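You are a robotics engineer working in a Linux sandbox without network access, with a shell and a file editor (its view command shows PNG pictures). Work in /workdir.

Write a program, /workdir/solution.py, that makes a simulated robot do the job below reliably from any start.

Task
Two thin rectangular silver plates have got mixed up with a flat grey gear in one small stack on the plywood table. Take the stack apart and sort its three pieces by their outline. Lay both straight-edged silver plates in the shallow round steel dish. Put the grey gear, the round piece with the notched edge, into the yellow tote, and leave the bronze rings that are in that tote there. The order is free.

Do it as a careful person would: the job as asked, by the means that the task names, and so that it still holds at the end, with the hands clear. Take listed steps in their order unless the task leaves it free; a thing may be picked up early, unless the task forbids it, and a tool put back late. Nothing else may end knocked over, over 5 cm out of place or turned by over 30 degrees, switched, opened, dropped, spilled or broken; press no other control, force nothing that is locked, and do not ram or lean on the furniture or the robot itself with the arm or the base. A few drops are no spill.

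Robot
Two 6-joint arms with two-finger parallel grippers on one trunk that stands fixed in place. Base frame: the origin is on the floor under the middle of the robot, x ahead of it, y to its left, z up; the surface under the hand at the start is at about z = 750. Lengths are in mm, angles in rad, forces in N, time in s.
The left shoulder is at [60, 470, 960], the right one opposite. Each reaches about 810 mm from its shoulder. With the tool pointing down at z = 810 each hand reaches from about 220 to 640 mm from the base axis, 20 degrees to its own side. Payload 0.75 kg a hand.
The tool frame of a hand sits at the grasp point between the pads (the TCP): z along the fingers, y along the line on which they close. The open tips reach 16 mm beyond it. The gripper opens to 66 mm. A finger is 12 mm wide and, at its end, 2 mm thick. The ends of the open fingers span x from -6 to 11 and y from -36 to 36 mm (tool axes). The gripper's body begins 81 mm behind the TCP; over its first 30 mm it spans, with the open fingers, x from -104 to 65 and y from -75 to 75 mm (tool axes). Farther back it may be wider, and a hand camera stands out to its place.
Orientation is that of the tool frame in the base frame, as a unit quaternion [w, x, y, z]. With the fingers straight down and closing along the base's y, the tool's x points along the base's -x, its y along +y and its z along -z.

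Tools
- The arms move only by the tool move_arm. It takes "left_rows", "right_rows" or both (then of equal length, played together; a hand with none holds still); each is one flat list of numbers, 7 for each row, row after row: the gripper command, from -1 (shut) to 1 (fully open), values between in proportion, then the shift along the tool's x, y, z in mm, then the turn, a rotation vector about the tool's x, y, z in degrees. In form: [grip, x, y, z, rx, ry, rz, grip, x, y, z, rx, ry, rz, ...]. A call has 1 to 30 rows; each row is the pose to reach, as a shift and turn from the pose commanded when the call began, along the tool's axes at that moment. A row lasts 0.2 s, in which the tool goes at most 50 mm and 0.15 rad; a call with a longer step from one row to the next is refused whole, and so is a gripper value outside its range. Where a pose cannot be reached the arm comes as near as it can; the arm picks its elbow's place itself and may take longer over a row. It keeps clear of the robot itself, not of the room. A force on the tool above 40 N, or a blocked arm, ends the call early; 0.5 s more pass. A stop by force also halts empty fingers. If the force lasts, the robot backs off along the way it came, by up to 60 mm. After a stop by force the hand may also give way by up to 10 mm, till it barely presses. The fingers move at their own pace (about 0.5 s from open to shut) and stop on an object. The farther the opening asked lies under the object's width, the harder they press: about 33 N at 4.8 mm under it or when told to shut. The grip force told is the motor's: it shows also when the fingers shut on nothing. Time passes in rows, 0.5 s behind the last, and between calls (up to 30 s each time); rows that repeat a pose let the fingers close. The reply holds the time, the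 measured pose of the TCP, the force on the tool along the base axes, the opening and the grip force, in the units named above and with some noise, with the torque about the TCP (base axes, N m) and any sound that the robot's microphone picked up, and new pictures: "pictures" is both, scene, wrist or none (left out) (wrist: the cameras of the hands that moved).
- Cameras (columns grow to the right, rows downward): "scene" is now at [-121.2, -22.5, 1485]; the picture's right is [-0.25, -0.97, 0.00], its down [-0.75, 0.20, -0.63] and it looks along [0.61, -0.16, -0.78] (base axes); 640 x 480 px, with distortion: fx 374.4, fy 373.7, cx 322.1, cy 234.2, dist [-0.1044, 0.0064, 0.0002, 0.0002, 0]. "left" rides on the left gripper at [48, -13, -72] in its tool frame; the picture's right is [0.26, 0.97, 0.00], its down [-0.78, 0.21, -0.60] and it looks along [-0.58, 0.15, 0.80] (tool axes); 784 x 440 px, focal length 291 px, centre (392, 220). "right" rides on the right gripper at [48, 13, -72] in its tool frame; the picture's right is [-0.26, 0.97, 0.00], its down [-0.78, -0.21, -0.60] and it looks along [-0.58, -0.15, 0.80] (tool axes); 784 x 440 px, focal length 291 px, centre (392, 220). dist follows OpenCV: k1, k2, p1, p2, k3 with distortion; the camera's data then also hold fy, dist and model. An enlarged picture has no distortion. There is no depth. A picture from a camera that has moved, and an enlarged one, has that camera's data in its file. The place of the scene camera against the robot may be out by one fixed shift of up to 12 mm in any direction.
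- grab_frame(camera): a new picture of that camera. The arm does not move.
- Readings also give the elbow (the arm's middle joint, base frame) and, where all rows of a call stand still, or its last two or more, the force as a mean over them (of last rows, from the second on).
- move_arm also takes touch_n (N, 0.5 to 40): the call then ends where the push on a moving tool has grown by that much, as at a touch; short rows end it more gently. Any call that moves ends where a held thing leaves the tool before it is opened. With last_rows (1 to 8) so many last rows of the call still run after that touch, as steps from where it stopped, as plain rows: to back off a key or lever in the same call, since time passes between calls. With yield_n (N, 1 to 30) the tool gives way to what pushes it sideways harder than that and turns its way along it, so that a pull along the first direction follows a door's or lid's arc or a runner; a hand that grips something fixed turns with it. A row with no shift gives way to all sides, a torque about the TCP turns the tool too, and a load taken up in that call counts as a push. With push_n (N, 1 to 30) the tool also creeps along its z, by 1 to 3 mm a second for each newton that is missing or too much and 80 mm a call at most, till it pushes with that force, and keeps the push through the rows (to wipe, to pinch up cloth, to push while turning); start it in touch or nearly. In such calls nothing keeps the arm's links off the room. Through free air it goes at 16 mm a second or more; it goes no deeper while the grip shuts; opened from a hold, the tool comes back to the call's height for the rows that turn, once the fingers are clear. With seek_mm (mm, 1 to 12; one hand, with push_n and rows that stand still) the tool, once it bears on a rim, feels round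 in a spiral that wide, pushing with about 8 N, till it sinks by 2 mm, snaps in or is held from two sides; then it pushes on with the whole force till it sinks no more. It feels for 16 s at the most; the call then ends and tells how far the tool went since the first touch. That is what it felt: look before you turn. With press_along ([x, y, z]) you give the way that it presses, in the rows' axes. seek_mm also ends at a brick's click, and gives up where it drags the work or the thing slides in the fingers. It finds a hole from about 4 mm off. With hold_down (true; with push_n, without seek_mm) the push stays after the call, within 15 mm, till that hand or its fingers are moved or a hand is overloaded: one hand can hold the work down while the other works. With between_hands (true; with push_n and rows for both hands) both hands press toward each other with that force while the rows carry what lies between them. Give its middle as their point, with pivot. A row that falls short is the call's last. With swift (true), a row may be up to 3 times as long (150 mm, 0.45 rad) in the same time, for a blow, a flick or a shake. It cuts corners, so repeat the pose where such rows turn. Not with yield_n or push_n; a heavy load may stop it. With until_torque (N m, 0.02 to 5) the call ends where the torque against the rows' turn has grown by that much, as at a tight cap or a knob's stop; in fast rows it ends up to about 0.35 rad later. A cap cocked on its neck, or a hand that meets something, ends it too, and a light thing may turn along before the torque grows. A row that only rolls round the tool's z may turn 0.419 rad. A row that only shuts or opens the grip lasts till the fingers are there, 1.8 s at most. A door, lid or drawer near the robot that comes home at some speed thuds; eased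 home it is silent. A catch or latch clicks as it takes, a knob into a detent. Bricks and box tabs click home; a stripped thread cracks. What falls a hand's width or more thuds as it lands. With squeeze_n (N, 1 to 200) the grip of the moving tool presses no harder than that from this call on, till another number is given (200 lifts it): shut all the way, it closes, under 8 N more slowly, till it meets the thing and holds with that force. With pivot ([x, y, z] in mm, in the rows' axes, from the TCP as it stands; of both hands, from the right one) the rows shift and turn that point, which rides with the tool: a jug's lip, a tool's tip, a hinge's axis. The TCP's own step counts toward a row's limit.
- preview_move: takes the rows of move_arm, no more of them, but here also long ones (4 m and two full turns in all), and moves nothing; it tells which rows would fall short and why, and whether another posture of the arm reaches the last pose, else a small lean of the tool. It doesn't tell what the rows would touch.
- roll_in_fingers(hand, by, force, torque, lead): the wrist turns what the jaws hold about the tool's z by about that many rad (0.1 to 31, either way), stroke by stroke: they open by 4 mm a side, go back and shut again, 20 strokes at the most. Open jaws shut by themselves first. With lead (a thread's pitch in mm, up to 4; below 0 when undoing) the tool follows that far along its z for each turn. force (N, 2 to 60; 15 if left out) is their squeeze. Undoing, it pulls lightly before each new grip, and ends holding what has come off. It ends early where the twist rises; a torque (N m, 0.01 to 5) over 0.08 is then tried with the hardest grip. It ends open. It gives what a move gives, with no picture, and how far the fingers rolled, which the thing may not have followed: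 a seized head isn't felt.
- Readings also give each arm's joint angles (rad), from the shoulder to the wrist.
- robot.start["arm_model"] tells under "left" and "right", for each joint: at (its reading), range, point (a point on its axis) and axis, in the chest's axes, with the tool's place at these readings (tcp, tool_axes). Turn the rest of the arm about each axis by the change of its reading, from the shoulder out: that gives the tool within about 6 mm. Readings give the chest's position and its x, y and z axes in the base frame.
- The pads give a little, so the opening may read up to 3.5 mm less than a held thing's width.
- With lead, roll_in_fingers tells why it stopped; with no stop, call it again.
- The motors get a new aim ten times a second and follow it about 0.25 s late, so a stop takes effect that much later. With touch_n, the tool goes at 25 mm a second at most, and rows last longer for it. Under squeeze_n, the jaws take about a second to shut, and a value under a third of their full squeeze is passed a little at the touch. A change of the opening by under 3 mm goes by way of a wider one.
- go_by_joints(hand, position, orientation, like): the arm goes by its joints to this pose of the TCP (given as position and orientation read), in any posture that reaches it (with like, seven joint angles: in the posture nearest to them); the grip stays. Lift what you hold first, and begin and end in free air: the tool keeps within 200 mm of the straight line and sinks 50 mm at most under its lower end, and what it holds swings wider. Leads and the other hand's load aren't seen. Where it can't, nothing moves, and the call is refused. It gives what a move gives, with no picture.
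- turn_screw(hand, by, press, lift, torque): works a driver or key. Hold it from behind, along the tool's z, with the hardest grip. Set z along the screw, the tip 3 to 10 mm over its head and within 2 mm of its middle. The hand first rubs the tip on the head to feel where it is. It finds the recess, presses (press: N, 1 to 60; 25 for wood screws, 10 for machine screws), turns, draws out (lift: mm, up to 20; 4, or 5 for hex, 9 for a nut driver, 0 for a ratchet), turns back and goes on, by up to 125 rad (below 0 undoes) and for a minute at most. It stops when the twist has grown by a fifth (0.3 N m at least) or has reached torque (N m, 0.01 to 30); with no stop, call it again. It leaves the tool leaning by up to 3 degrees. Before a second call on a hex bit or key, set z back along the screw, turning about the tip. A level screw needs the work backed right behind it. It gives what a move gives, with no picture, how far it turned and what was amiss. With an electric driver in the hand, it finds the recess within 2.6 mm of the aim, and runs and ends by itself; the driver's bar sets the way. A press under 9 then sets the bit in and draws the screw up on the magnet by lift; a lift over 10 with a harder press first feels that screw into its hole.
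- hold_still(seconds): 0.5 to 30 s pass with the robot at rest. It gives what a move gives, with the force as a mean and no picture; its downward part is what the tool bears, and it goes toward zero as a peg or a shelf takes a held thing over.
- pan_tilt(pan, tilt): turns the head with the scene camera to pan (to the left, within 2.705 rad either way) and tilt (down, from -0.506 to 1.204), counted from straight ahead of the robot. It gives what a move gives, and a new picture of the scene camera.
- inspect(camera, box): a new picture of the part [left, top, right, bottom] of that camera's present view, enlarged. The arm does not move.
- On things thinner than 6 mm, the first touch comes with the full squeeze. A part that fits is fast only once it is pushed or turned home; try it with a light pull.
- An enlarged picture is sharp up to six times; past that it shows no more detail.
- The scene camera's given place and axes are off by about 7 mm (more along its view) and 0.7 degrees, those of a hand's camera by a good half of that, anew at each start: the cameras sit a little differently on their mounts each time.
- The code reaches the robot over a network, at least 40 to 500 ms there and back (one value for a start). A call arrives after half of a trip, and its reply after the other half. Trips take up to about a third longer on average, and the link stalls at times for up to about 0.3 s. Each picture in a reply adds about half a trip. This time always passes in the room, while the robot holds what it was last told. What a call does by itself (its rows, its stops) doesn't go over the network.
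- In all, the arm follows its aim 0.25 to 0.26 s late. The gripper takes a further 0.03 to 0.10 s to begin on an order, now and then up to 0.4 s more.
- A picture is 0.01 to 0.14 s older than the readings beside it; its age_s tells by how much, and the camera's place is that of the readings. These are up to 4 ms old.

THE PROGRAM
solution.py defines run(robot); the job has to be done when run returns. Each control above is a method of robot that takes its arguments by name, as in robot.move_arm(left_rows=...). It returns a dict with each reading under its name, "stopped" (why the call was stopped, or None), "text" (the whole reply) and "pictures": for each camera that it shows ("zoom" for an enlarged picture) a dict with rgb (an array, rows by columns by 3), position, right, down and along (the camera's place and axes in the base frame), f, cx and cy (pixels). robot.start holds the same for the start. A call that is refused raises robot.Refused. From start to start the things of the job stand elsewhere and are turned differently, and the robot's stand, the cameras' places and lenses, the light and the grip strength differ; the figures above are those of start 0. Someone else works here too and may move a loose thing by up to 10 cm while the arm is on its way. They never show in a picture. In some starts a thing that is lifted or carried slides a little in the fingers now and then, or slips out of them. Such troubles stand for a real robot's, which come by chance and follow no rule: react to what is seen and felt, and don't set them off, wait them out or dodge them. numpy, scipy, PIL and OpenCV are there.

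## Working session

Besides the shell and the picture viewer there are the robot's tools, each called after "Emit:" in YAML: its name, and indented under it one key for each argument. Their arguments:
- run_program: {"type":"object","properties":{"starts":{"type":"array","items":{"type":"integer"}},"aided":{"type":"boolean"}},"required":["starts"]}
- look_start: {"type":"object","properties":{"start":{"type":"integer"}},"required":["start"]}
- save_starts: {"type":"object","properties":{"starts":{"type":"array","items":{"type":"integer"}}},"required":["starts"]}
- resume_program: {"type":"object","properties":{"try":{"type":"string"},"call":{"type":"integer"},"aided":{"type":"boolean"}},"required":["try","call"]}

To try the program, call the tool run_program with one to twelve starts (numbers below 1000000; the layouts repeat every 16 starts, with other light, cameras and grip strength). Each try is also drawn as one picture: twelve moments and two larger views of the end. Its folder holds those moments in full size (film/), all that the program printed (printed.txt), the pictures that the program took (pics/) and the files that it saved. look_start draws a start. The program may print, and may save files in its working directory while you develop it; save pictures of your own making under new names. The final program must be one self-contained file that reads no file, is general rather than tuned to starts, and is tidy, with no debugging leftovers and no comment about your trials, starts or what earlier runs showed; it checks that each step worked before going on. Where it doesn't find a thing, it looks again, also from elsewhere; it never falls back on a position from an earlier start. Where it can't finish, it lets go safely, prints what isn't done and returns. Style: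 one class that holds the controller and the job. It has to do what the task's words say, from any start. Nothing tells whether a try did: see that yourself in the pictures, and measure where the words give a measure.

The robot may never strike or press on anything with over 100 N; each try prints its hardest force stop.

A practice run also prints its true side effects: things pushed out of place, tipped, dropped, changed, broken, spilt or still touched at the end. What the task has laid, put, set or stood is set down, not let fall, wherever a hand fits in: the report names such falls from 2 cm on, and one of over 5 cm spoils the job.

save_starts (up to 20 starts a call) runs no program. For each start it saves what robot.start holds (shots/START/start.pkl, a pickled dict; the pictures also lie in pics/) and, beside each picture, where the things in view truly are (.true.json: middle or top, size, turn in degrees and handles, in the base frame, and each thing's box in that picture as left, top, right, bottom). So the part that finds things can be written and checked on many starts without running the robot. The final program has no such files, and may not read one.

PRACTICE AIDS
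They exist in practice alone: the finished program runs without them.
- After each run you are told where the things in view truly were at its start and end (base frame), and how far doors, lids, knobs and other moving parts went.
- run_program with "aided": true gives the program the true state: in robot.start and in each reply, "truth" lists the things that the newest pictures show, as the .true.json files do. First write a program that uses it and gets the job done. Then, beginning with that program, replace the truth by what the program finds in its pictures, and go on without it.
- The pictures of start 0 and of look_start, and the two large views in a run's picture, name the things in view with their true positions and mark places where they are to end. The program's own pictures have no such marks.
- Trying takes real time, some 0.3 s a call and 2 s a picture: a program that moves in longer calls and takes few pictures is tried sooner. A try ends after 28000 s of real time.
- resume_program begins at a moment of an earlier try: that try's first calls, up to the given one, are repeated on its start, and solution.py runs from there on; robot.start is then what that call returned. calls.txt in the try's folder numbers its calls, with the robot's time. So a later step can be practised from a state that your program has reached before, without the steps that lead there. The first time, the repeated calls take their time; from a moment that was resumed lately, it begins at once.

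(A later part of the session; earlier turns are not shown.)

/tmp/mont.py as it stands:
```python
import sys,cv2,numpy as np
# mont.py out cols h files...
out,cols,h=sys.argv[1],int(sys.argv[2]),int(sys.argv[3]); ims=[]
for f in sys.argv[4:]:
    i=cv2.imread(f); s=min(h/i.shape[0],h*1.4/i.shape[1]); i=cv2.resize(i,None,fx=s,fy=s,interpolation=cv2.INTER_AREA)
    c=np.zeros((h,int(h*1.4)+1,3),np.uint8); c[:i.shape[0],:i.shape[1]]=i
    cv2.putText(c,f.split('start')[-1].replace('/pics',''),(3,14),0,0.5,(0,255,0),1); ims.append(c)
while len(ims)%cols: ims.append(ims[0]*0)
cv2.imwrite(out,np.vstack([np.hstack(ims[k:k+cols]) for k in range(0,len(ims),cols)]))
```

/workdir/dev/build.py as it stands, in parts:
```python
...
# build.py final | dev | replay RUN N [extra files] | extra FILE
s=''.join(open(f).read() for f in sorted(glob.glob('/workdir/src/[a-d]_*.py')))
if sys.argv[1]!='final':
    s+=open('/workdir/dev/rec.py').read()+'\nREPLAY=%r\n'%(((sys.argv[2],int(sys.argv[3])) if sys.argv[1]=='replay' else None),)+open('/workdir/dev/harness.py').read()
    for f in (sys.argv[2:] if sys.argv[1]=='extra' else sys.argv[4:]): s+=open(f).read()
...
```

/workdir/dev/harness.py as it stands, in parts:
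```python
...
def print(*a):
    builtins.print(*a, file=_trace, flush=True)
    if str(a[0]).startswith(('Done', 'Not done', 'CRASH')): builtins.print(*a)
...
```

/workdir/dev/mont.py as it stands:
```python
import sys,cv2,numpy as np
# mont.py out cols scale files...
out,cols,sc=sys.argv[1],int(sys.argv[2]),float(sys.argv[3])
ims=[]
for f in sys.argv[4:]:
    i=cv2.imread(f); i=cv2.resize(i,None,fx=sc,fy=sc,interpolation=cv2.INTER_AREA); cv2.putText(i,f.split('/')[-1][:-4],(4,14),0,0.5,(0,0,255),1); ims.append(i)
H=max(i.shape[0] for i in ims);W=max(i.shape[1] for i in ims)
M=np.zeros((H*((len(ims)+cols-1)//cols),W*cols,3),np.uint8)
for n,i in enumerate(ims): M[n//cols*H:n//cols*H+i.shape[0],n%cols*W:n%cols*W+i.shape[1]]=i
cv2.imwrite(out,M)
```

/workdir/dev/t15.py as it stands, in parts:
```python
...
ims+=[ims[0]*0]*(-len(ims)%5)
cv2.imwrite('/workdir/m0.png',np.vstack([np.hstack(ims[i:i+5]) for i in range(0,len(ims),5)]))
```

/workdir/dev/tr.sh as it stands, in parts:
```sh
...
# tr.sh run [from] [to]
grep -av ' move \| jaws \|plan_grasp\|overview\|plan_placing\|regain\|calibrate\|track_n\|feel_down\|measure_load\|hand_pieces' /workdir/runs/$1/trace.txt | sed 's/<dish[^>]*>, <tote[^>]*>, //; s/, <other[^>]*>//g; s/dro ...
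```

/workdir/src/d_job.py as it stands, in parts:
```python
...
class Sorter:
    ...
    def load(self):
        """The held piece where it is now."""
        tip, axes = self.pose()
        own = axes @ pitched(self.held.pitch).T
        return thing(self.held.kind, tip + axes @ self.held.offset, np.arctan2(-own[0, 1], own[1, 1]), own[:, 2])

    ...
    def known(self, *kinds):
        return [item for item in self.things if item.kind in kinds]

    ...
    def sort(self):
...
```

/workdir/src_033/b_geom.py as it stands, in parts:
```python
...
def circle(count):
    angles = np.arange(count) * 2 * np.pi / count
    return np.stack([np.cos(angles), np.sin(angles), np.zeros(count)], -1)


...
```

```bash
cd /workdir; sed -n 1,357p src/c_vis.py
```

```text
# ---- pictures

def view_of(picture):
    return dict(rgb=picture["rgb"], f=picture["f"], centre=np.array([picture["cx"], picture["cy"]]),
                eye=np.array(picture["position"]), axes=np.array([picture[k] for k in ("right", "down", "along")]))


def project(view, points):
    c = (np.asarray(points, float) - view["eye"]) @ view["axes"].T
    return c[..., :2] / np.maximum(c[..., 2:], 1e-3) * view["f"] + view["centre"]


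def at_height(view, points, z):
    """Where the camera's rays through the points reach the height z."""
    rays = points - view["eye"]
    return view["eye"] + rays * (z - view["eye"][2]) / rays[..., 2:]


def pixels_per_mm(view, point):
    return view["f"] / max((point - view["eye"]) @ view["axes"][2], 10)


def sample(image, pixels):
    return ndi.map_coordinates(image, [pixels[..., 1], pixels[..., 0]], order=1, cval=np.nan)


def seen(view, name, points, blur=0.0):
    """One of the view's maps at these points, blurred by so many mm; NaN where they are hidden."""
    sigma = blur * pixels_per_mm(view, points.reshape(-1, 3).mean(0))
    image = cv2.GaussianBlur(view[name], (0, 0), sigma) if sigma > 0.5 else view[name]
    return sample(np.where(view["hidden"], np.nan, image), project(view, points))


def add_colours(view, wood):
    """Adds maps that compare each pixel with the plywood, so that light and colour cast do not matter."""
    rgb = cv2.GaussianBlur(view["rgb"].astype(np.float32), (0, 0), 0.8)
    warm = (rgb[..., 0] + rgb[..., 1]) / 2
    ratio = (rgb[..., 2] + 1) / (warm + 1)
    low, high = (0.45, 0.84) if wood is None else (wood - 0.07, wood + 0.07)
    woody = (ratio > low) & (ratio < high) & (warm > 45) & (rgb[..., 0] > 0.92 * rgb[..., 1])
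    if woody.mean() > 0.1:
        wood = float(np.median(ratio[woody]))
    level = np.median(warm[woody]) if woody.mean() > 0.05 else max(np.percentile(warm, 70), 45)
    usual = wood or 0.65
    view.update(wood=wood, blue=ratio / usual, light=warm / level, grey=(rgb[..., 2] - usual * warm) / level,
                pale=np.maximum(rgb[..., 2] - 0.55 * usual * warm, 0) / level)
    dark = (view["light"] < 0.33) & (view["blue"] > 0.75)
    parts, _ = ndi.label(ndi.binary_opening(dark, iterations=4))
    border = np.concatenate([parts[5], parts[-6], parts[:, 5], parts[:, -6]])
    view["hidden"] = ndi.binary_dilation(np.isin(parts, border[border > 0]), iterations=4)
    return view


def hide(view, points):
    """The view without what lies behind the hull of these points."""
    mask = view["hidden"].astype(np.uint8)
    hull = cv2.convexHull(np.rint(project(view, points)).astype(np.int32))
    return {**view, "hidden": cv2.fillConvexPoly(mask, hull, 1) > 0}


def peaks(score, least, spacing, most):
    """Indices of the highest local maxima of a map."""
    found = np.argwhere((score == ndi.maximum_filter(score, int(spacing))) & (score > least))
    return sorted(map(tuple, found), key=lambda at: -score[at])[:most]


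def band(inner, outer, step, sector=None):
    """A kernel that takes the mean over an annulus, or over its part toward a direction."""
    offsets = level_grid([0, 0, 0], outer, step)
    radius = apart(offsets, 0)
    kernel = (radius >= inner) & (radius <= outer)
    if sector is not None:
        kernel &= offsets @ sector > 0.9 * radius
    return kernel / kernel.sum()


def hole_scores(plan, hole, inner, outer, step, spare=0):
    """For each point, how much darker it is than a ring round it; so many eighths of that may be dark too."""
    known = np.isfinite(plan)
    plan = np.where(known, plan, 0).astype(np.float32)
    sectors = np.sort([cv2.filter2D(plan, -1, band(inner, outer, step, way)) for way in circle(8)], 0)
    ring = sectors[:spare + 1].mean(0)
    middle = cv2.filter2D(np.where(known, plan, 3).astype(np.float32), -1, band(0, hole, step))
    return np.clip((ring - middle) / (np.abs(ring) + 0.1), 0, 1)


def off_line(a, b, points):
    d = unit(b - a)
    return (points - a) @ [d[1], -d[0]]


def falling_edges(image, a, b, outward, reach, keep):
    """Straight edges near the line a-b at which the image falls: (strength, points), best first."""
    t = np.linspace(0.06, 0.94, 30)
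    along = unit(b - a)
    normal = np.array([along[1], -along[0]])
    normal *= np.sign(normal @ outward)
    s = np.arange(-reach - 3, reach + 3.1, 0.5)
    grid = (a + t[:, None] * (b - a))[:, None] + s[:, None] * normal
    profile = np.mean([sample(image, grid + w * along) for w in (-1, 0, 1)], 0)
    fall = np.zeros_like(profile)
    fall[:, 2:-2] = np.nan_to_num(profile[:, :-4] - profile[:, 4:])
    skew = np.ceil(min(reach, 0.12 * np.linalg.norm(b - a)))
    shear = np.rint(2 * np.arange(-skew, skew + 1)[:, None] * (t - 0.5)).astype(int)
    index = np.clip(np.arange(len(s)) + shear[:, :, None], 0, len(s) - 1)
    rows = np.arange(len(t))
    score = (np.sign(fall) * np.sqrt(np.abs(fall)))[rows[:, None], index].mean(1)
    best = score.max(0)
    edges = []
    for peak, in peaks(best, max(0.35 * best.max(), 1e-3), 9, keep + 1):
        window = np.clip(index[score[:, peak].argmax(), :, peak, None] + np.arange(-3, 4), 1, len(s) - 2)
        at = window[rows, fall[rows[:, None], window].argmax(1)]
        y0, y1, y2 = (fall[rows, at + k] for k in (-1, 0, 1))
        good = (y0 > 0) & (y2 > 0) & (y1 >= y0) & (y1 >= y2) & (y1 > 0.3 * np.percentile(y1, 80))
        if good.sum() >= 5:
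            fine = 0.25 * (y0 - y2) / np.minimum(y0 - 2 * y1 + y2, -1e-9)
            edges.append((best[peak], (grid[rows, at] + fine[:, None] * normal)[good]))
    return edges[:keep]


def fit_mount(view, opening):
    """How far a hand camera (view, in the tool frame) sits off its given place; None if unclear."""
    edges, normals = [], []
    for side in (-1, 1):
        near, far = np.array([6.2, side * opening / 2, 16]), np.array([-3.5, side * opening / 2, 16])
        outer = near + [0, side * 1.6, 0]
        for a, b in ((outer, outer + [1.8, side * 2.9, -8]), (near, far), (far, far + [-1.5, 0, -8])):
            edges.append(np.array([a, b]))
            a, b, inside = project(view, [a, b, near - [3.2, 0, 8]])
            normals.append(unit(b - a)[::-1] * [1, -1] * -np.sign(off_line(a, b, inside)))
    bright = cv2.GaussianBlur(view["rgb"].max(2).astype(np.float32), (0, 0), 0.8) + 10
    t = np.linspace(0.1, 0.9, 6)[:, None]
    step = np.repeat(normals, len(t), 0) * view["f"] / 130
    shifts = np.array(list(itertools.product(np.arange(-11, 11.1, 0.8), repeat=3)))
    pixels = project(view, np.concatenate([a + t * (b - a) for a, b in edges]) - shifts[:, None])
    soft = cv2.GaussianBlur(np.log(bright), (0, 0), view["f"] / 290)
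    contrast = np.nan_to_num(sample(soft, pixels + step) - sample(soft, pixels - step))
    shift = shifts[np.minimum(contrast, 0.8).mean(1).argmax()]

    def misfit(x, found):
        return np.concatenate([off_line(*project(view, edge - x), f[0][1]) for edge, f in zip(edges, found)])

    for reach in (view["f"] / 90, 3):
        found = [falling_edges(-bright, *project(view, edge - shift), n, reach, 1) for edge, n in zip(edges, normals)]
        if not all(found):
            return None
        fit = least_squares(misfit, shift, args=(found,), loss="soft_l1", f_scale=0.5)
        shift = fit.x
    return shift if np.median(np.abs(fit.fun)) < 1.5 else None


# ---- finding the pieces

def search_plates(view, middle, half):
    """Places near middle that have a plate's four straight edges, best first."""
    step = 0.8
    grid = level_grid(middle, half + 42, step)
    slopes = np.nan_to_num(np.gradient(seen(view, "grey", grid, 0.3), step)).astype(np.float32)
    size = grid.shape[:2]
    centre = ((size[0] - 1) / 2,) * 2
    best, best_yaw = np.zeros(size, np.float32), np.zeros(size)
    for yaw in np.arange(0, np.pi, np.pi / 60):
        warp = cv2.getRotationMatrix2D(centre, -np.degrees(yaw), 1)
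        sides = []
        for axis in (0, 1):
            way = spin(yaw)[:2, axis].astype(np.float32)
            rise = cv2.warpAffine(np.tanh(np.tensordot(way, slopes, 1) / 0.02), warp, size)
            rise = ndi.uniform_filter1d(rise, int(0.9 * PLATE_FACE[1 - axis] / step), 1 - axis)
            for sign in (1, -1):
                strongest = ndi.maximum_filter1d(-sign * rise, 7 - 2 * axis, axis)
                sides.append(np.roll(strongest, -sign * round(PLATE_FACE[axis] / 2 / step), axis))
        score = (np.mean(sides, 0) + np.min(sides, 0)) / 2
        score = cv2.warpAffine(score, warp, size, flags=cv2.INTER_LINEAR | cv2.WARP_INVERSE_MAP)
        best_yaw[score > best] = yaw
        best = np.maximum(best, score)
    best = ndi.gaussian_filter(best, 1) * (apart(grid, middle) <= half)
    return [thing("plate", grid[at], best_yaw[at], score=float(best[at])) for at in peaks(best, 0.3, 12 / step, 4)]


def fit_plate(view, guess, reach):
    """A plate's upper face in space, from its edges; the score is the share of them that fits."""
    image = np.where(view["hidden"], np.nan, view["grey"])
    x = np.r_[guess.top, guess.yaw, np.cross(UP, guess.up)[:2]]
    scale = pixels_per_mm(view, guess.top)
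    steps = np.diag([0.1, 0.1, 0.1, 1e-3, 1e-3, 1e-3])

    def corners(x):
        return project(view, x[:3] + (CORNERS * PLATE_FACE) @ (turn([x[4], x[5], 0]) @ spin(x[3])).T)

    def misfit(x, edges):
        c = corners(x)
        return np.concatenate([off_line(c[i], c[(i + 1) % 4], e) / scale for i, e in enumerate(edges)] + [x[4:] * 0.6])

    def ends(points):
        mid = points.mean(0)
        d = np.linalg.svd(points - mid)[2][0]
        return mid + np.outer([-1, 1], d) * np.std((points - mid) @ d)

    for pixels, keep in ((reach * scale, 3), (max(0.7 * scale, 2), 1)):
        c = corners(x)
        sides = [(a, b, a + b - 2 * c.mean(0), pixels, keep) for a, b in zip(c, np.roll(c, -1, 0))]
        found = [falling_edges(image, *side) or falling_edges(-image, *side) for side in sides]
        if not all(found):
            return None
        choices = []
        for edges in itertools.product(*[[(s / f[0][0], p, ends(p)) for s, p in f] for f in found]):
            y, short = x.copy(), [e[2] for e in edges]
            for _ in range(3):
                r = misfit(y, short)
                jacobian = np.array([misfit(y + d, short) - r for d in steps]).T
                y -= np.linalg.lstsq(jacobian, r, rcond=None)[0] @ steps
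            cost = np.linalg.norm(misfit(y, short)) - 0.25 * sum(e[0] for e in edges)
            choices.append((cost, y, [e[1] for e in edges]))
        _, x, edges = min(choices, key=lambda choice: choice[0])
        fit = least_squares(misfit, x, args=(edges,), loss="soft_l1", f_scale=0.1, x_scale=np.diag(steps))
        x = fit.x
    share = np.sum(np.abs(fit.fun[:-2]) < max(0.15, 0.5 / scale)) / 120
    return thing("plate", x[:3], x[3], turn([x[4], x[5], 0]) @ UP, share)


def search_gears(view, middle, half):
    """Places near middle that have a dark bore in a grey disc, best first."""
    grid = level_grid(middle, half + 18, 1.0)
    score = hole_scores(seen(view, "pale", grid, 0.4), 3.5, 8, 15, 1.0, 3) * (apart(grid, middle) <= half)
    return [thing("gear", grid[at]) for at in peaks(score, 0.08, 15, 4)]


def fit_gear(view, guess):
    """The gear's upper face in space; the score is the share of its outline that is notched."""
    x = np.r_[guess.top, np.cross(UP, guess.up)[:2]]
    leeway = np.r_[np.full(3, 0.25 * np.linalg.norm(view["eye"] - guess.top)), 0.7, 0.7]
    bounds, ways = (x - leeway, x + leeway), circle(152)

    def first_edges(x, ways, start, end):
        """Where rays that begin on the gear's face first leave it."""
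        run = np.arange(start, end, np.copysign(0.1, end - start))
        rays = x[:3] + (ways[:, None] * run[:, None]) @ turn([x[3], x[4], 0]).T
        profile = np.log(seen(view, "pale", rays, 0.15) + 0.03)
        change = np.abs(np.gradient(ndi.uniform_filter1d(profile, 3, mode="nearest"), 0.1, axis=1))
        change = np.nan_to_num(change) * np.isfinite(np.cumsum(profile, 1))
        edge = (change == ndi.maximum_filter1d(change, 7)) & (change > np.maximum(0.1, 0.4 * change.max(1)[:, None]))
        return np.where(edge.any(1)[:, None], rays[np.arange(len(ways)), edge.argmax(1)], np.nan)

    def radii(x, points):
        axes = turn([x[3], x[4], 0])
        eye = {"eye": (view["eye"] - x[:3]) @ axes}
        return apart(at_height(eye, (points - x[:3]) @ axes, 0), 0)

    def misfit(x, rim, bore, rough):
        r = radii(x, rim)
        nearest = GEAR_RADII.mean() if rough else GEAR_RADII[(r > GEAR_RADII.mean()).astype(int)]
        return np.r_[np.nan_to_num(np.r_[r - nearest, radii(x, bore) - GEAR_BORE], posinf=0), x[3:] * 2]

    for start, end, tolerance in ((10, 32, 2.0), (16.5, 26.5, 1.0), (16.5, 26.5, 0.3)):
        rim, bore = first_edges(x, ways, start, end), first_edges(x, circle(30), 10, 0)
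        x = least_squares(misfit, x, args=(rim, bore, tolerance > 1), bounds=bounds, loss="cauchy", f_scale=tolerance,
                          x_scale=[1, 1, 1, 0.02, 0.02], max_nfev=40).x
    r = np.nan_to_num(radii(x, rim))
    outline = 1.0 * (np.abs(r - GEAR_RADII[1]) < 0.8) - 1.0 * (np.abs(r - GEAR_RADII[0]) < 0.8)
    notched = min(2 * np.abs(np.fft.rfft(outline))[12:30].max() / len(ways), 1)
    return thing("gear", x[:3], 0.0, turn([x[3], x[4], 0]) @ UP, notched)


def fit_piece(view, guess):
    """The piece that the picture shows at a guess, or None if nothing there fits well."""
    fit = fit_plate(view, guess, 5) if guess.kind == "plate" else fit_gear(view, guess)
    leeway = 0.09 * (view["eye"][2] - guess.top[2]) + 20
    if fit and fit.score > FAIR[fit.kind] and fit.up[2] > 0.6 and abs(fit.top[2] - guess.top[2]) < leeway:
        return fit
    return None


def find_pieces(view, middles, half, expected=()):
    """The plates and the gear that the picture shows near any of the middles, the most fully seen first."""
    guesses = list(expected)
    for middle in middles:
        guesses += search_gears(view, middle, half) + search_plates(view, middle, half)
    pieces = []
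    for fit in sorted(filter(None, (fit_piece(view, guess) for guess in guesses)), key=lambda fit: -fit.score):
        if not any(p.kind == fit.kind and apart(at_height(view, fit.top, p.top[2]), p.top) < 16 for p in pieces):
            pieces.append(fit)
    return pieces


def margin(piece):
    """How much better a piece fits its picture than a reflection or a label would."""
    return piece.score - SURE[piece.kind]


def sure(pieces):
    return [piece for piece in pieces if margin(piece) > 0]


# ---- finding the containers

def silhouette(view, container, points):
    """How far the camera's rays through the points pass outside the container's colour."""
    depths = (0, 16, 32, 48) if container.kind == "tote" else (0,)
    return np.min([outside(container, at_height(view, points, container.top[2] - d)) + 0.08 * d for d in depths], 0)


def fit_container(view, guess, half):
    """The dish or tote within half of the guess; the score is the share of it that was seen. None if absent."""
    step = 2.5
    grid = level_grid(guess.top, half + 150, step)
    blue = np.nan_to_num(seen(view, "blue", grid, 0.8), nan=-1)
    if guess.kind == "tote":
        vote = np.clip((0.76 - blue) / 0.12, -1, 1) * (blue >= 0)
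        vote[ndi.binary_fill_holes(vote > 0) & (vote < 0)] = 0
        yaws, full = np.radians(np.arange(-90, 90, 6)), 30000
    else:
        vote = np.clip((blue - 1.13) / 0.1, -1, 1) * (blue >= 0)
        beside_wood = ndi.distance_transform_edt(~ndi.binary_opening(vote < -0.5)) * step < 15
        vote *= (vote < 0) | beside_wood
        yaws, full = [0.0], 6000
    vote *= step ** 2 / full
    offsets, away = level_grid([0, 0, 0], 130, step), apart(grid, guess.top)
    scores = np.array([
        cv2.filter2D(vote, -1, 1.0 * (outside(thing(guess.kind, [0, 0, 0], guess.yaw + yaw), offsets) < 0),
                     borderType=cv2.BORDER_CONSTANT) - 0.02 * abs(yaw) - 0.02 * away / half - (away > half)
        for yaw in yaws])
    k, *at = np.unravel_index(scores.argmax(), scores.shape)
    start = np.r_[grid[tuple(at)], guess.yaw + yaws[k]]
    near = (vote != 0) & (apart(grid, start[:3]) < 170)
    points, votes = grid[near], vote[near]

    def covered(x):
        return votes @ (0.5 - 0.5 * np.tanh(silhouette(view, thing(guess.kind, x[:3], x[3]), points) / 1.5))

    def cost(x):
        return 0.002 * ((x[2] - guess.top[2]) / 4) ** 2 + 0.02 * (x[3] - start[3]) ** 2 - covered(x)

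    simplex = np.vstack([start, start + np.diag([6, 6, 3, 0.06])])
    x = minimize(cost, start, method="Nelder-Mead", options=dict(initial_simplex=simplex, xatol=0.1, fatol=1e-4)).x
    return thing(guess.kind, x[:3], x[3], score=covered(x)) if covered(x) > 0.15 else None


def find_rings(view, tote):
    grid = level_grid([*tote.top[:2], floor_of(tote) + SHAPES["ring"][3]], 125, 1.0)
    score = hole_scores(seen(view, "light", grid, 0.5), 5, 8.5, 12, 1.0)
    bronze = ndi.uniform_filter(1.0 * (seen(view, "blue", grid) < 1.1), 21) > 0.6
    score = ndi.gaussian_filter(score, 1) * bronze * (outside(tote, grid) < -15)
    return [thing("ring", grid[at], score=float(score[at])) for at in peaks(score, 0.33, 31, 12)]


def table_area(view, grid):
    """Which points of a level grid lie on the plywood top, and which of these are bare."""
    bare = np.abs(seen(view, "blue", grid, 1.0) - 0.97) < 0.17
    parts, _ = ndi.label(ndi.binary_opening(bare, iterations=2))
    sizes = np.bincount(parts.ravel(), minlength=2)[1:]
    area = np.zeros(bare.shape, np.uint8)
    if sizes.max() > 0:
        cells = np.argwhere(np.isin(parts, 1 + np.flatnonzero(sizes > 0.15 * sizes.max())))
        cv2.fillConvexPoly(area, cv2.convexHull(cells[:, ::-1].astype(np.int32)), 1)
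    return ndi.binary_erosion(area, iterations=2), bare
```

```bash
cd /workdir; cat > dev/offl.py <<'E'
"""Offline replay: ns = prog(); replay(ns, run) after hooking ns['Sorter']."""
import glob,pickle,sys,numpy as np,cv2,builtins
def prog(src='/workdir/src'):
    s=''.join(open(f).read() for f in sorted(glob.glob(src+'/[a-d]_*.py')))+open('/workdir/dev/rec.py').read()
    ns={}; exec(compile(s,'sol','exec'),ns); return ns
class End(BaseException): pass
class Dead:
    Refused=KeyError
    def __getattr__(s,n): raise End()
def replay(ns,run,n=10**6):
    r=ns['Replay'](Dead(),run,n); s=ns['Sorter'](r)
    try: s.sort()
    except End: pass
    except AssertionError as e: print('diverged',run,e)
    return s
E
cat > /tmp/r1.py <<'E'
import sys; sys.path.insert(0,'/workdir/dev')
from offl import *
np.set_printoptions(precision=1,suppress=True,linewidth=200)
ns=prog(); S=ns['Sorter']; f=S.track_rings; ims=[]
def g(self,view,tote):
    old=[r.top.copy() for r in self.known('ring')]; t0=(tote.top.copy(),tote.yaw)
    new=ns['find_rings'](view,tote); f(self,view,tote)
    if not self.held: return
    im=view['rgb'][...,::-1].copy(); im[view['hidden']]//=2
    for p in old: cv2.circle(im,tuple(np.int32(ns['project'](view,p))),4,(255,0,0),-1)
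    for r in new:
        c=tuple(np.int32(ns['project'](view,r.top))); cv2.circle(im,c,3,(0,0,255),-1); cv2.putText(im,f'{r.score:.2f}',c,0,0.6,(255,255,255),2)
    box=t0[0]+(ns['CORNERS']*[152,202,0])@ns['spin'](t0[1]).T
    for a,b in zip(box,np.roll(box,1,0)):
        pts=np.linspace(a,b,30); ok=((pts-view['eye'])@view['axes'][2])>5
        if ok.sum()>1: cv2.polylines(im,[np.int32(ns['project'](view,pts[ok]))],False,(255,0,255),1)
    cv2.putText(im,f"{run} #{len(self.robot.log)} yaw {np.degrees(t0[1]):.0f}->{np.degrees(tote.yaw):.0f}",(5,430),0,0.7,(0,255,0),2)
    ims.append(cv2.resize(im,None,fx=0.8,fy=0.8,interpolation=cv2.INTER_AREA))
S.track_rings=g
for run,n in (('036_start179',72),('036_start181',72)): replay(ns,run,n)
while len(ims)%3: ims.append(ims[0]*0)
cv2.imwrite('/workdir/m0.png',np.vstack([np.hstack(ims[k:k+3]) for k in range(0,len(ims),3)]))
E
python3 /tmp/r1.py
```

```text
diverged 036_start181 (65, 'move_arm', 'inspect')
```

View /workdir/m0.png

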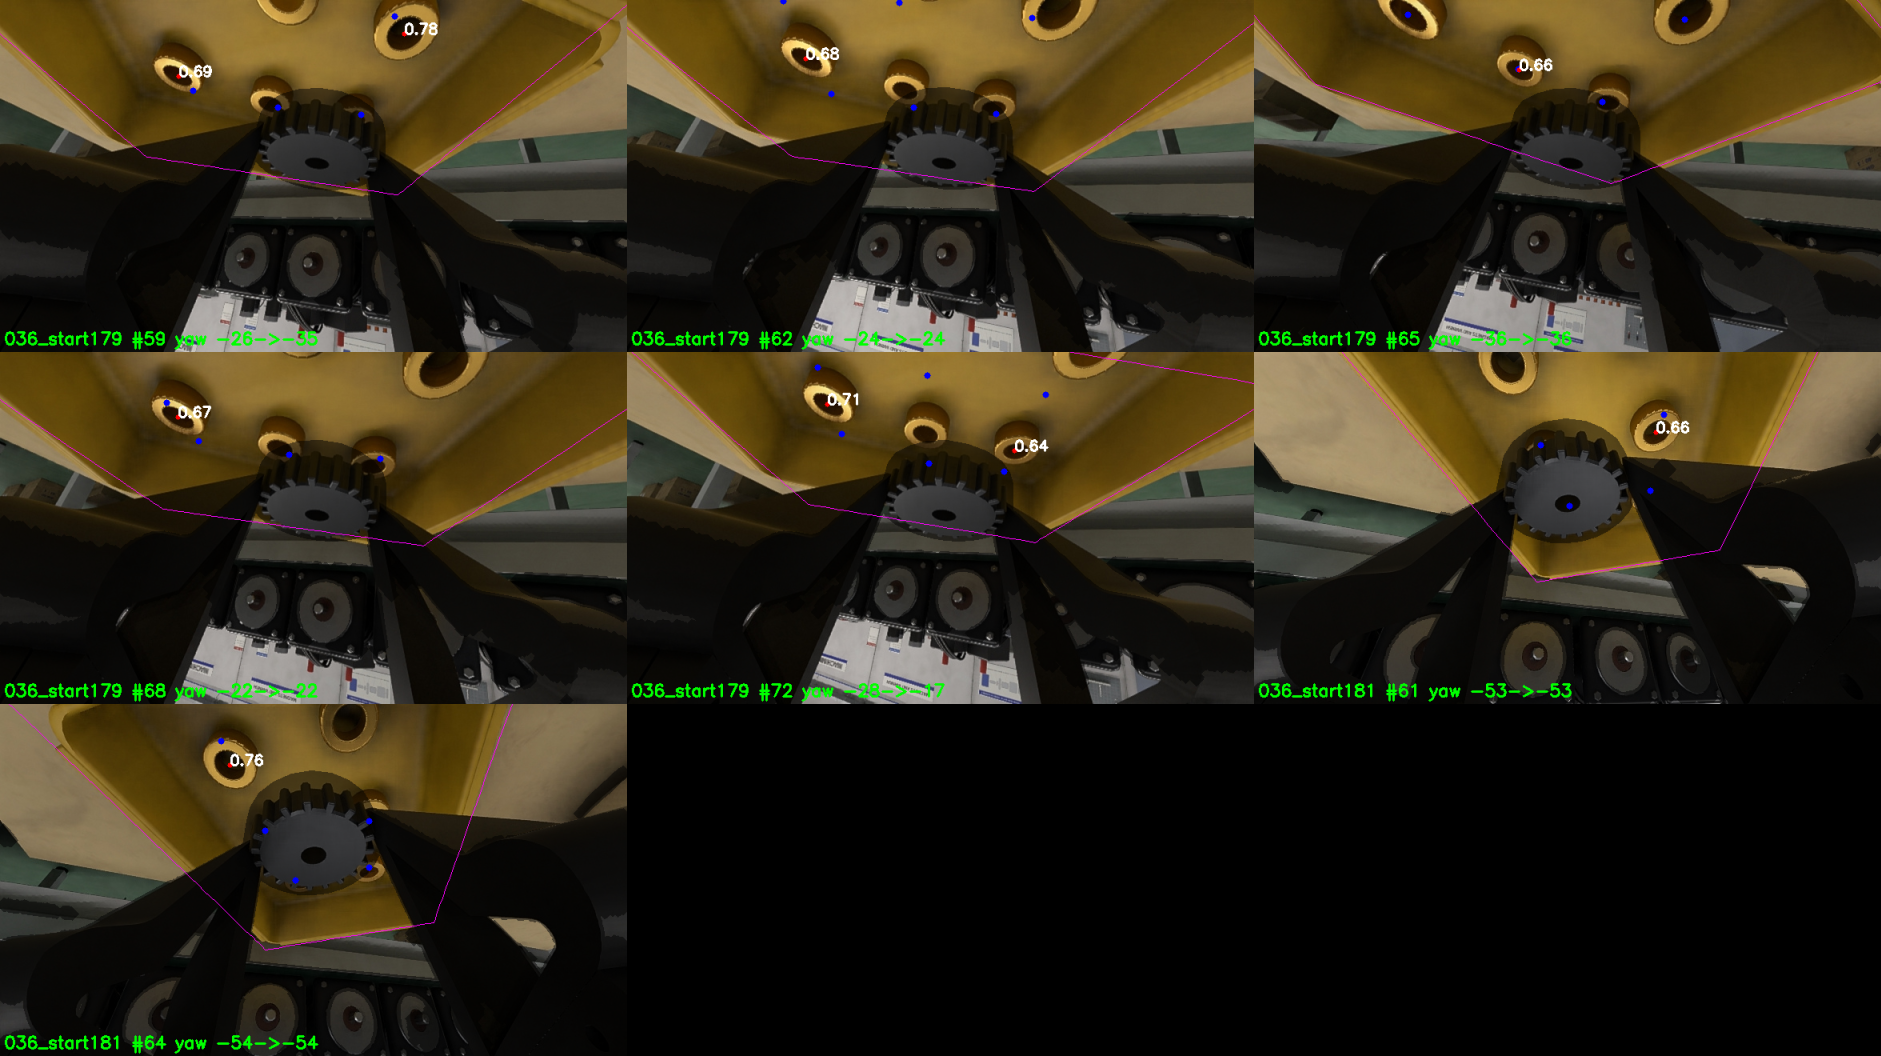

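```bash
cd /workdir; cat runs/035_start182/printed.txt; sed -n 50,140p runs/035_start182/calls.txt | tr '\n' ';'; ls runs/035_start182/pics | grep png | tr '\n' ' '
```

```text
Trying again: the gear slipped out of the fingers
Trying again: the gear slipped out of the fingers
Done: all three pieces are sorted.
50 76.6 s inspect;51 79.0 s move_arm;52 79.1 s inspect;53 81.7 s move_arm;54 83.7 s move_arm;55 86.8 s move_arm;56 86.9 s inspect;57 91.0 s move_arm;58 94.5 s move_arm;59 97.1 s move_arm;60 98.0 s go_by_joints;61 100.2 s move_arm;62 103.8 s move_arm;63 104.9 s pan_tilt;64 105.1 s inspect;65 106.1 s inspect;66 106.8 s inspect;67 107.8 s inspect;68 108.4 s inspect;69 109.0 s inspect;70 114.5 s move_arm;71 114.6 s inspect;72 116.0 s grab_frame;73 119.5 s move_arm;74 119.6 s inspect;75 122.5 s move_arm;76 122.6 s inspect;77 125.8 s move_arm;78 127.8 s move_arm;79 130.9 s move_arm;80 131.0 s inspect;81 135.2 s move_arm;82 139.4 s move_arm;83 142.0 s move_arm;84 142.9 s go_by_joints;85 145.1 s move_arm;86 148.7 s move_arm;87 149.8 s pan_tilt;88 150.0 s inspect;89 150.9 s inspect;90 151.5 s inspect;91 152.4 s inspect;92 152.9 s inspect;93 159.2 s move_arm;94 159.3 s inspect;95 161.1 s grab_frame;96 164.4 s move_arm;97 164.6 s inspect;98 167.7 s move_arm;99 167.8 s inspect;100 171.0 s move_arm;101 173.0 s move_arm;102 176.0 s move_arm;103 176.1 s inspect;104 180.1 s move_arm;105 183.4 s move_arm;106 183.5 s inspect;107 183.7 s grab_frame;108 189.0 s move_arm;109 189.1 s inspect;110 189.3 s grab_frame;111 195.4 s move_arm;112 195.6 s inspect;113 195.8 s grab_frame;114 201.5 s move_arm;115 201.6 s inspect;116 201.9 s grab_frame;117 208.3 s move_arm;118 208.4 s inspect;119 208.6 s grab_frame;120 214.2 s move_arm;121 214.3 s grab_frame;122 219.0 s move_arm;123 220.0 s move_arm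;124 221.0 s move_arm;125 222.0 s move_arm;126 223.0 s move_arm;127 224.1 s move_arm;128 226.3 s move_arm;129 228.5 s move_arm;130 231.8 s move_arm;131 233.0 s move_arm;132 233.1 s inspect;133 237.7 s move_arm;134 238.8 s pan_tilt;135 238.9 s inspect;136 239.9 s inspect;137 240.8 s inspect;138 241.9 s inspect;139 242.5 s inspect;140 247.9 s move_arm;000_left.png 000_right.png 000_scene.png 006_scene.png 007_zoom.png 008_zoom.png 009_zoom.png 010_zoom.png 011_zoom.png 014_zoom.png 015_zoom.png 017_zoom.png 020_zoom.png 025_zoom.png 029_zoom.png 030_left.png 032_left.png 046_zoom.png 049_scene.png 050_zoom.png 051_zoom.png 052_zoom.png 053_zoom.png 054_zoom.png 057_zoom.png 058_zoom.png 060_zoom.png 063_zoom.png 068_zoom.png 077_scene.png 078_zoom.png 079_zoom.png 080_zoom.png 081_zoom.png 082_zoom.png 083_zoom.png 086_zoom.png 087_right.png 089_zoom.png 092_zoom.png 097_zoom.png 106_scene.png 107_zoom.png 108_zoom.png 109_zoom.png 110_zoom.png 111_zoom.png 114_zoom.png 115_right.png 117_zoom.png 120_zoom.png 124_zoom.png 128_zoom.png 129_right.png 131_zoom.png 132_right.png 135_zoom.png 136_right.png 138_zoom.png 139_right.png 142_zoom.png 143_right.png 145_right.png 158_zoom.png 160_scene.png 161_zoom.png 162_zoom.png 163_zoom.png 164_zoom.png 165_zoom.png 167_zoom.png 169_zoom.png 172_zoom.png 177_zoom.png 181_zoom.png 182_left.png 184_left.png 198_zoom.png 200_scene.png 201_zoom.png 202_zoom.png 203_zoom.png 204_zoom.png 
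```

```bash
cd /workdir; a=runs/035_start182/pics; python3 /tmp/mont.py m0.png 4 320 $a/063_zoom.png $a/068_zoom.png $a/078_zoom.png $a/083_zoom.png $a/092_zoom.png $a/097_zoom.png $a/107_zoom.png $a/109_zoom.png
```

```text
(no output)
```

View /workdir/m0.png

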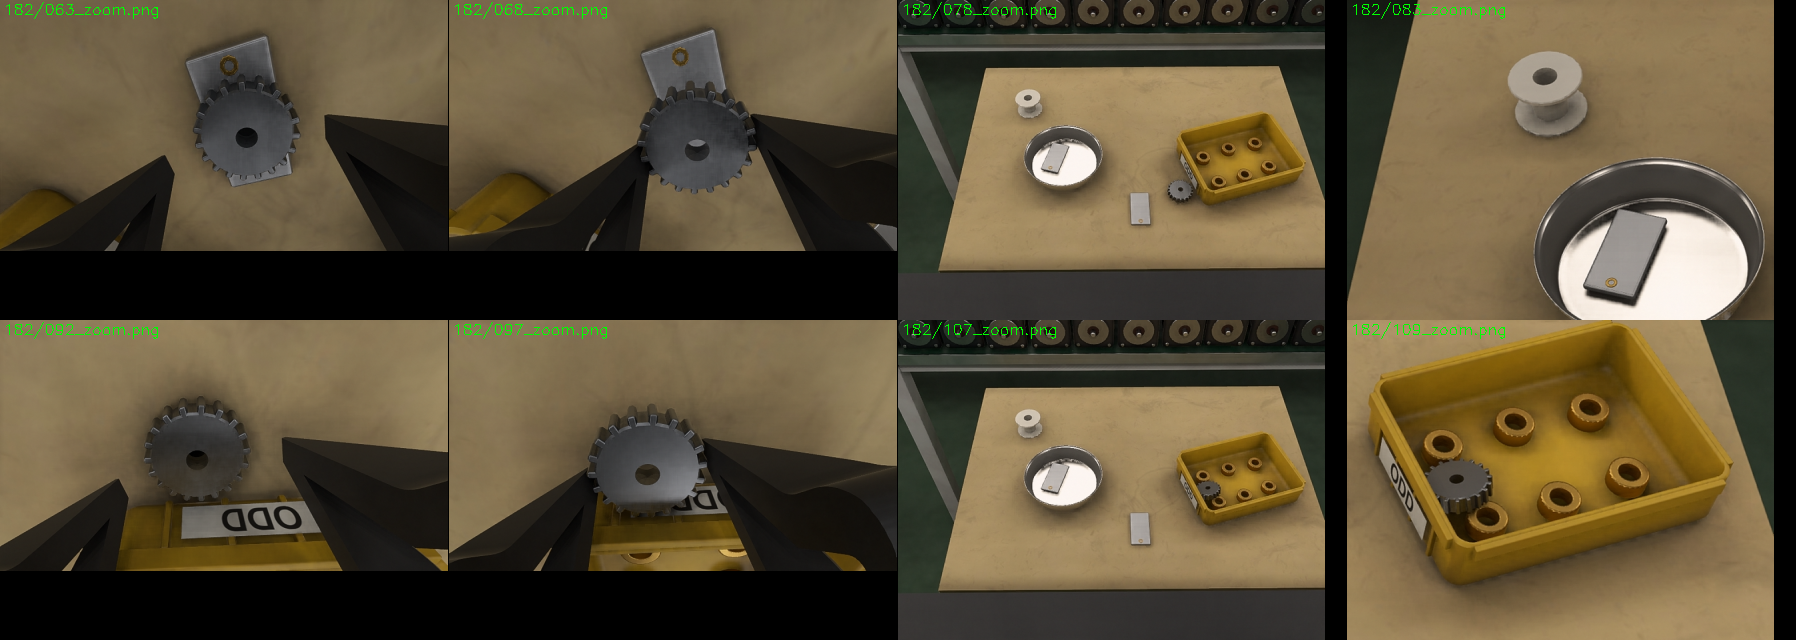

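```bash
cd /workdir; a=runs/035_start182/pics; python3 /tmp/mont.py m0.png 4 320 $a/120_zoom.png $a/124_zoom.png $a/129_right.png $a/132_right.png $a/143_right.png $a/145_right.png $a/158_zoom.png $a/163_zoom.png; for n in 129_right 132_right 136_right 139_right 143_right 145_right 158_zoom; do python3 -c "
import json;d=json.load(open('$a/$n.json'));print('$n',{k:d[k] for k in d if k in('position','along','time')})"; done; cat dev/chaos2.py; ls runs/035_start182/film
```

```text
129_right {'position': [364.1, -264.7, 887.0], 'along': [0.7784, 0.3911, -0.491]}
132_right {'position': [359.2, -275.9, 884.1], 'along': [0.7314, 0.4884, -0.4759]}
136_right {'position': [365.8, -263.4, 887.6], 'along': [0.7682, 0.4172, -0.4856]}
139_right {'position': [355.1, -272.1, 884.7], 'along': [0.764, 0.4275, -0.4832]}
143_right {'position': [364.6, -255.9, 895.5], 'along': [0.7436, 0.349, -0.5702]}
145_right {'position': [364.4, -257.5, 855.7], 'along': [0.7434, 0.35, -0.57]}
158_zoom {'position': [362.6, -259.7, 910.6], 'along': [0.7929, 0.386, -0.4716]}


ROUNDS = 20
def _hook():
    carry = Sorter.carry_to
    def carry_to(self, plan, back=0.0):
        if not hasattr(self, 'drops'):
            self.drops = {'plate': 0, 'gear': 0}; self.rng = np.random.default_rng(int(abs(self.state['left_position'][0] * 1000 + self.head['eye'][0] * 77)) + 5)
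        kind = self.held.kind; home = self.home(kind); tip, axes = self.pose()
        if self.drops[kind] >= (2 if kind == 'plate' else 1) or outside(home, tip) < 0 or outside(home, plan.tip) > 0: return carry(self, plan, back)
        self.drops[kind] += 1
        want = self.rng.uniform(16, 34) if kind == 'plate' else self.rng.uniform(26, 38); move = self.move; calls = []
        def cut(t, a, speed=25.0, learn=True):
            if speed != 18: return move(t, a, speed, learn)
            t0, a0 = self.pose(); w = turn_of(a @ a0.T)
            for u in np.linspace(0, 1, 60):
                tt, aa = t0 + u * (t - t0), turn(w * u) @ a0
                if outside(home, tt + aa @ self.held.offset) < want: break
            if kind == 'plate':
                g = np.array([outside(home, tt + aa @ self.held.offset + d) for d in np.eye(3)[:2]]) - outside(home, tt + aa @ self.held.offset)
                now = np.arctan2(-aa[0, 1], aa[1, 1]); w = wrap(2 * (np.arctan2(g[1], g[0]) + np.pi / 2 + self.rng.normal(0, 0.2) - now)) / 2
                c = tt + aa @ self.held.offset; ab = spin(w) @ aa; tb = c - ab @ self.held.offset
                if strain(self.arm, tb, ab) < IMPOSSIBLE: tt, aa = tb, ab
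            move(tt, aa, speed); self.jaws(self.opening() + 14, 2); self.jaws(0, 4)
        self.move = cut
        try: carry(self, plan, back)
        finally:
            del self.move
            self.robot.hold_still(seconds=1.0); self.picture('scene'); T = self.robot.log[-1][2].get('truth') or []; T = T['things'] if isinstance(T, dict) else T
            print('DROP', kind, f'want {want:.0f} #{len(self.robot.log)}', [(t['centre'], t['tilt'], t['yaw']) for t in T if t['name'] == ('lot plate' if kind == 'plate' else 'spur gear')], [t['centre'] for t in T if t['name'] == ('steel parts dish' if kind == 'plate' else 'odd parts tote')])
    Sorter.carry_to = carry_to
Sorter.dev_hook = staticmethod(_hook)
00_0s.png
01_20s.png
02_46s.png
03_62s.png
04_79s.png
05_100s.png
06_131s.png
07_150s.png
08_180s.png
09_220s.png
10_269s.png
11_300s.png
```

View /workdir/m0.png

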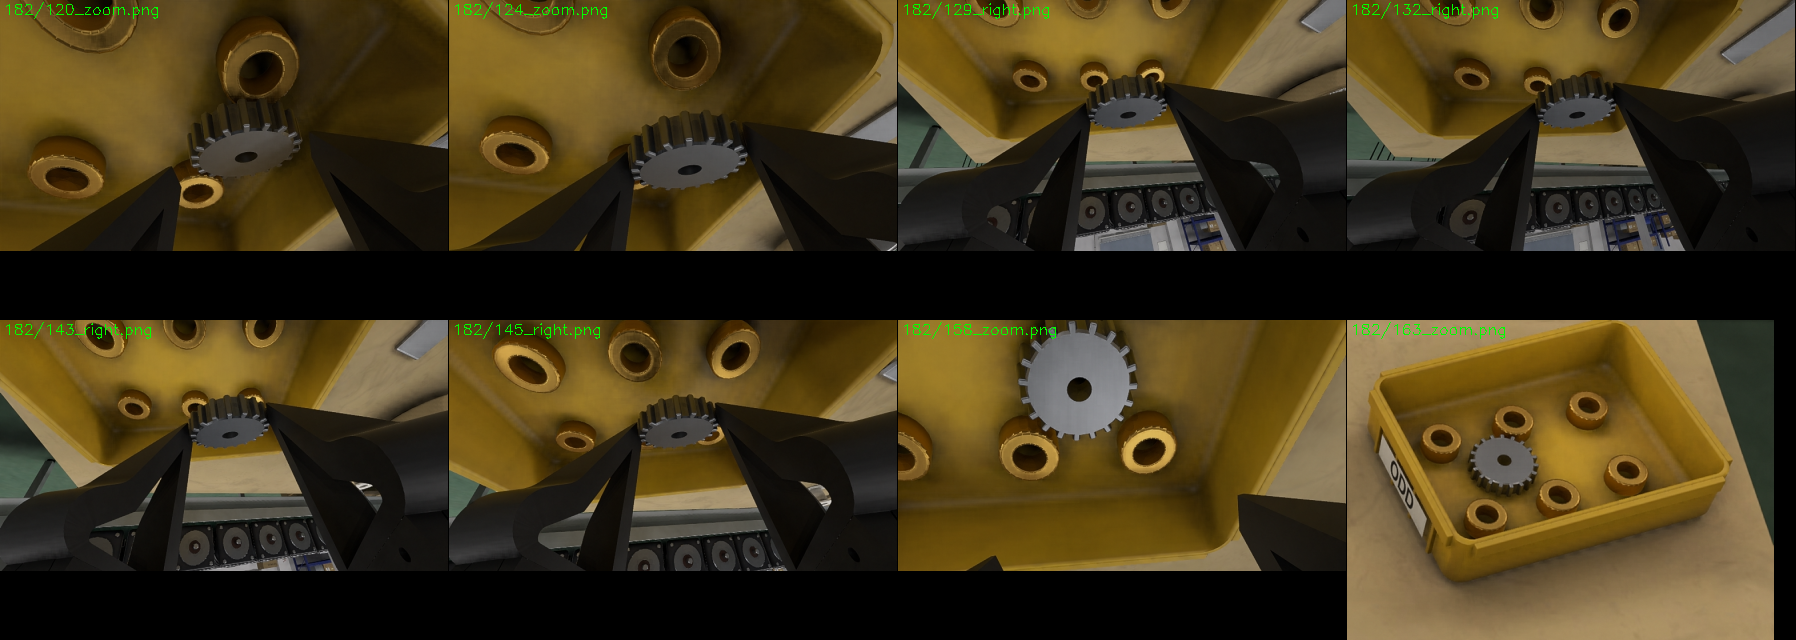

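```bash
cd /workdir; for f in runs/0{13,15,18,27,36}_*/trace.txt; do if grep -aq slipped $f; then echo "== $f"; grep -a -A12 slipped $f | grep -a 'slipped\|survey' | sed 's/  */ /g; s/, <other[^>]*>//g' | cut -c1-260; fi; done 2>/dev/null | head -70
```

```text
== runs/013_start106/trace.txt
Trying again: the plate slipped out of the fingers
 161.1 #99 survey [] -> None [<dish [362.4 94.5 792. ] y-3 t0 s0.88>, <tote [ 492.1 -242.3 800. ] y55 t0 s1.00>, <plate [372.2 75.8 771.5] y42 t0 s0.99>, <gear [ 523.2 -250.9 762. ] y0 t0 s0.70>, <plate [324.6 -38.2 764. ] y7 t0 s1.00>] rings 6 laid [1, 1]
== runs/013_start110/trace.txt
Trying again: the plate slipped out of the fingers
 188.3 #101 survey [] -> None [<dish [365.3 204.5 792. ] y0 t0 s0.87>, <tote [ 452.1 -145.7 800. ] y69 t0 s0.91>, <plate [369.7 223.8 771.5] y162 t0 s0.95>, <gear [ 481. -152.2 762. ] y0 t0 s0.93>, <plate [271.5 4.2 764. ] y0 t0 s1.00>] rings 6 laid [1, 1]
== runs/015_start122/trace.txt
Trying again: the plate slipped out of the fingers
 49.2 #31 survey [] -> None [<dish [359.5 85.5 792. ] y-0 t0 s0.84>, <tote [ 493.3 -249.4 800. ] y56 t0 s1.01>, <plate [353. -49.8 764. ] y1 t0 s0.99>] rings 6 laid [0, 0]
Trying again: the plate slipped out of the fingers
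 88.6 #51 survey [] -> None [<dish [359.5 85.5 792. ] y-0 t0 s0.84>, <tote [ 493.3 -249.4 800. ] y56 t0 s1.01>, <plate [352.1 -53.1 764. ] y0 t0 s0.97>] rings 6 laid [0, 0]
Trying again: the plate slipped out of the fingers
 131.1 #74 survey [] -> None [<dish [359.5 85.5 792. ] y0 t0 s0.84>, <tote [ 493.3 -249.4 800. ] y56 t0 s1.01>] rings 6 laid [0, 0]
Trying again: the plate slipped out of the fingers
 188.2 #101 survey [] -> None [<dish [359.6 85.6 792. ] y-0 t0 s0.85>, <tote [ 493.3 -249.5 800. ] y56 t0 s1.01>, <plate [349.9 72.3 771.5] y168 t0 s1.00>, <gear [351.4 -51.2 764. ] y0 t0 s0.76>, <plate [343.2 -50.4 764. ] y0 t0 s0.69>] rings 6 laid [0, 0]
Trying again: the gear slipped out of the fingers
 266.8 #142 survey [] -> None [<dish [359.6 85.5 792. ] y1 t0 s0.85>, <tote [ 493.3 -249.5 800. ] y56 t0 s1.01>, <plate [349.8 72.3 771.5] y168 t0 s1.00>, <plate [343.3 -50.2 764. ] y0 t0 s1.00>, <gear [374.5 -99.3 764. ] y0 t0 s0.86>] rings 6 laid [0, 0]
Trying again: the gear slipped out of the fingers
 313.5 #164 survey [] -> None [<dish [359.7 85.6 792. ] y0 t0 s0.86>, <tote [ 493.3 -249.4 800. ] y56 t0 s1.01>, <plate [349.8 72.3 771.5] y168 t0 s1.00>, <plate [343.3 -50.2 764. ] y0 t0 s1.00>, <gear [ 375.6 -102.4 764. ] y0 t0 s0.80>] rings 6 laid [0, 0]
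== runs/018_start124/trace.txt
Trying again: the plate slipped out of the fingers
 156.7 #98 survey [] -> None [<dish [530.2 142.4 792. ] y-1 t0 s0.85>, <tote [ 464.7 -124. 800. ] y-17 t0 s1.11>, <plate [507.5 133.5 771.5] y103 t0 s1.00>, <gear [480.3 -97.3 762. ] y0 t0 s1.00>, <plate [407.3 102.1 764. ] y138 t0 s1.00>] rings 6 laid [1, 1]
Trying again: the plate slipped out of the fingers
 195.7 #122 survey [] -> None [<dish [530.2 142.4 792. ] y0 t0 s0.85>, <tote [ 464.6 -124. 800. ] y-17 t0 s1.11>, <plate [507.6 133.6 771.5] y103 t0 s1.00>, <gear [480.4 -97.2 762. ] y0 t0 s1.00>, <plate [435.2 93.9 764. ] y102 t0 s1.00>] rings 6 laid [1, 1]
== runs/018_start128/trace.txt
Trying again: the gear slipped out of the fingers
 107.8 #63 survey [] -> None [<dish [417.8 18.7 792. ] y4 t0 s0.86>, <tote [ 484.3 -193.3 800. ] y33 t0 s1.14>, <plate [429.6 5.3 771.5] y44 t0 s0.92>, <plate [273.8 -58.8 764. ] y-1 t0 s0.73>, <gear [281.3 -57.7 764. ] y0 t0 s0.70>] rings 6 laid [1, 0]
== runs/027_start141/trace.txt
Trying again: the plate slipped out of the fingers
 46.2 #30 survey [] -> None [<dish [376.1 109.4 792. ] y1 t0 s0.87>, <tote [ 524.6 -135.7 800. ] y-70 t0 s1.20>, <plate [298.4 -48.7 764. ] y0 t0 s0.99>] rings 6 laid [0, 0]
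== runs/027_start142/trace.txt
Trying again: the plate slipped out of the fingers
 48.0 #34 survey [] -> None [<dish [397.5 273.3 792. ] y-2 t0 s0.73>, <tote [ 457.4 -136.9 800. ] y70 t0 s1.05>, <plate [279.2 62.3 764. ] y164 t0 s1.00>, <gear [290.3 9.1 764. ] y0 t0 s0.83>, <plate [283.2 9.4 764. ] y0 t0 s0.72>] rings 6 laid [0, 0]
Trying again: the gear slipped out of the fingers
 85.0 #56 survey [] -> None [<dish [397.5 273.3 792. ] y-4 t0 s0.73>, <tote [ 457.3 -136.9 800. ] y70 t0 s1.05>, <plate [279.2 62.3 764. ] y164 t0 s1.00>, <gear [289.6 7.9 764. ] y0 t0 s0.85>, <plate [283.2 9.8 764. ] y0 t0 s0.70>] rings 6 laid [0, 0]
Trying again: the plate slipped out of the fingers
 236.8 #146 survey [] -> None [<dish [397.6 273.4 792. ] y-1 t0 s0.72>, <tote [ 458.3 -137.1 800. ] y70 t0 s0.98>, <plate [389. 251.5 771.5] y162 t0 s1.00>, <gear [ 481. -140.7 762. ] y0 t0 s1.00>, <plate [277.7 13.3 764. ] y1 t0 s1.00>] rings 6 laid [1, 1]
== runs/027_start145/trace.txt
Trying again: the plate slipped out of the fingers
 155.3 #96 survey [] -> None [<dish [407.6 229.4 792. ] y-2 t0 s0.88>, <tote [ 431.1 -171.4 800. ] y13 t0 s1.17>, <plate [397.2 207.4 771.5] y165 t0 s1.00>, <gear [ 428.8 -150.5 762. ] y0 t0 s1.00>, <plate [276. 50.3 764. ] y177 t0 s1.00>] rings 6 laid [1, 1]
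== runs/027_start146/trace.txt
Trying again: the plate slipped out of the fingers
 54.9 #34 survey [] -> None [<dish [453.8 242.7 792. ] y-0 t0 s0.86>, <tote [588. -69.9 800. ] y-66 t0 s1.28>, <gear [344.6 55.1 764. ] y0 t0 s0.88>, <plate [336.6 54.2 764. ] y0 t0 s0.70>, <plate [360.9 141.8 764. ] y164 t0 s1.00>] rings 6 laid [0, 0]
Trying again: the plate slipped out of the fingers
 241.5 #130 survey [] -> None [<dish [454. 241.5 792. ] y-0 t0 s0.87>, <tote [588. -69.8 800. ] y-66 t0 s1.22>, <plate [457.9 260. 771.5] y164 t0 s0.90>, <gear [566.9 -76.8 762. ] y0 t0 s1.00>, <plate [357. 139.5 764. ] y164 t0 s1.00>] rings 6 laid [1, 1]
```

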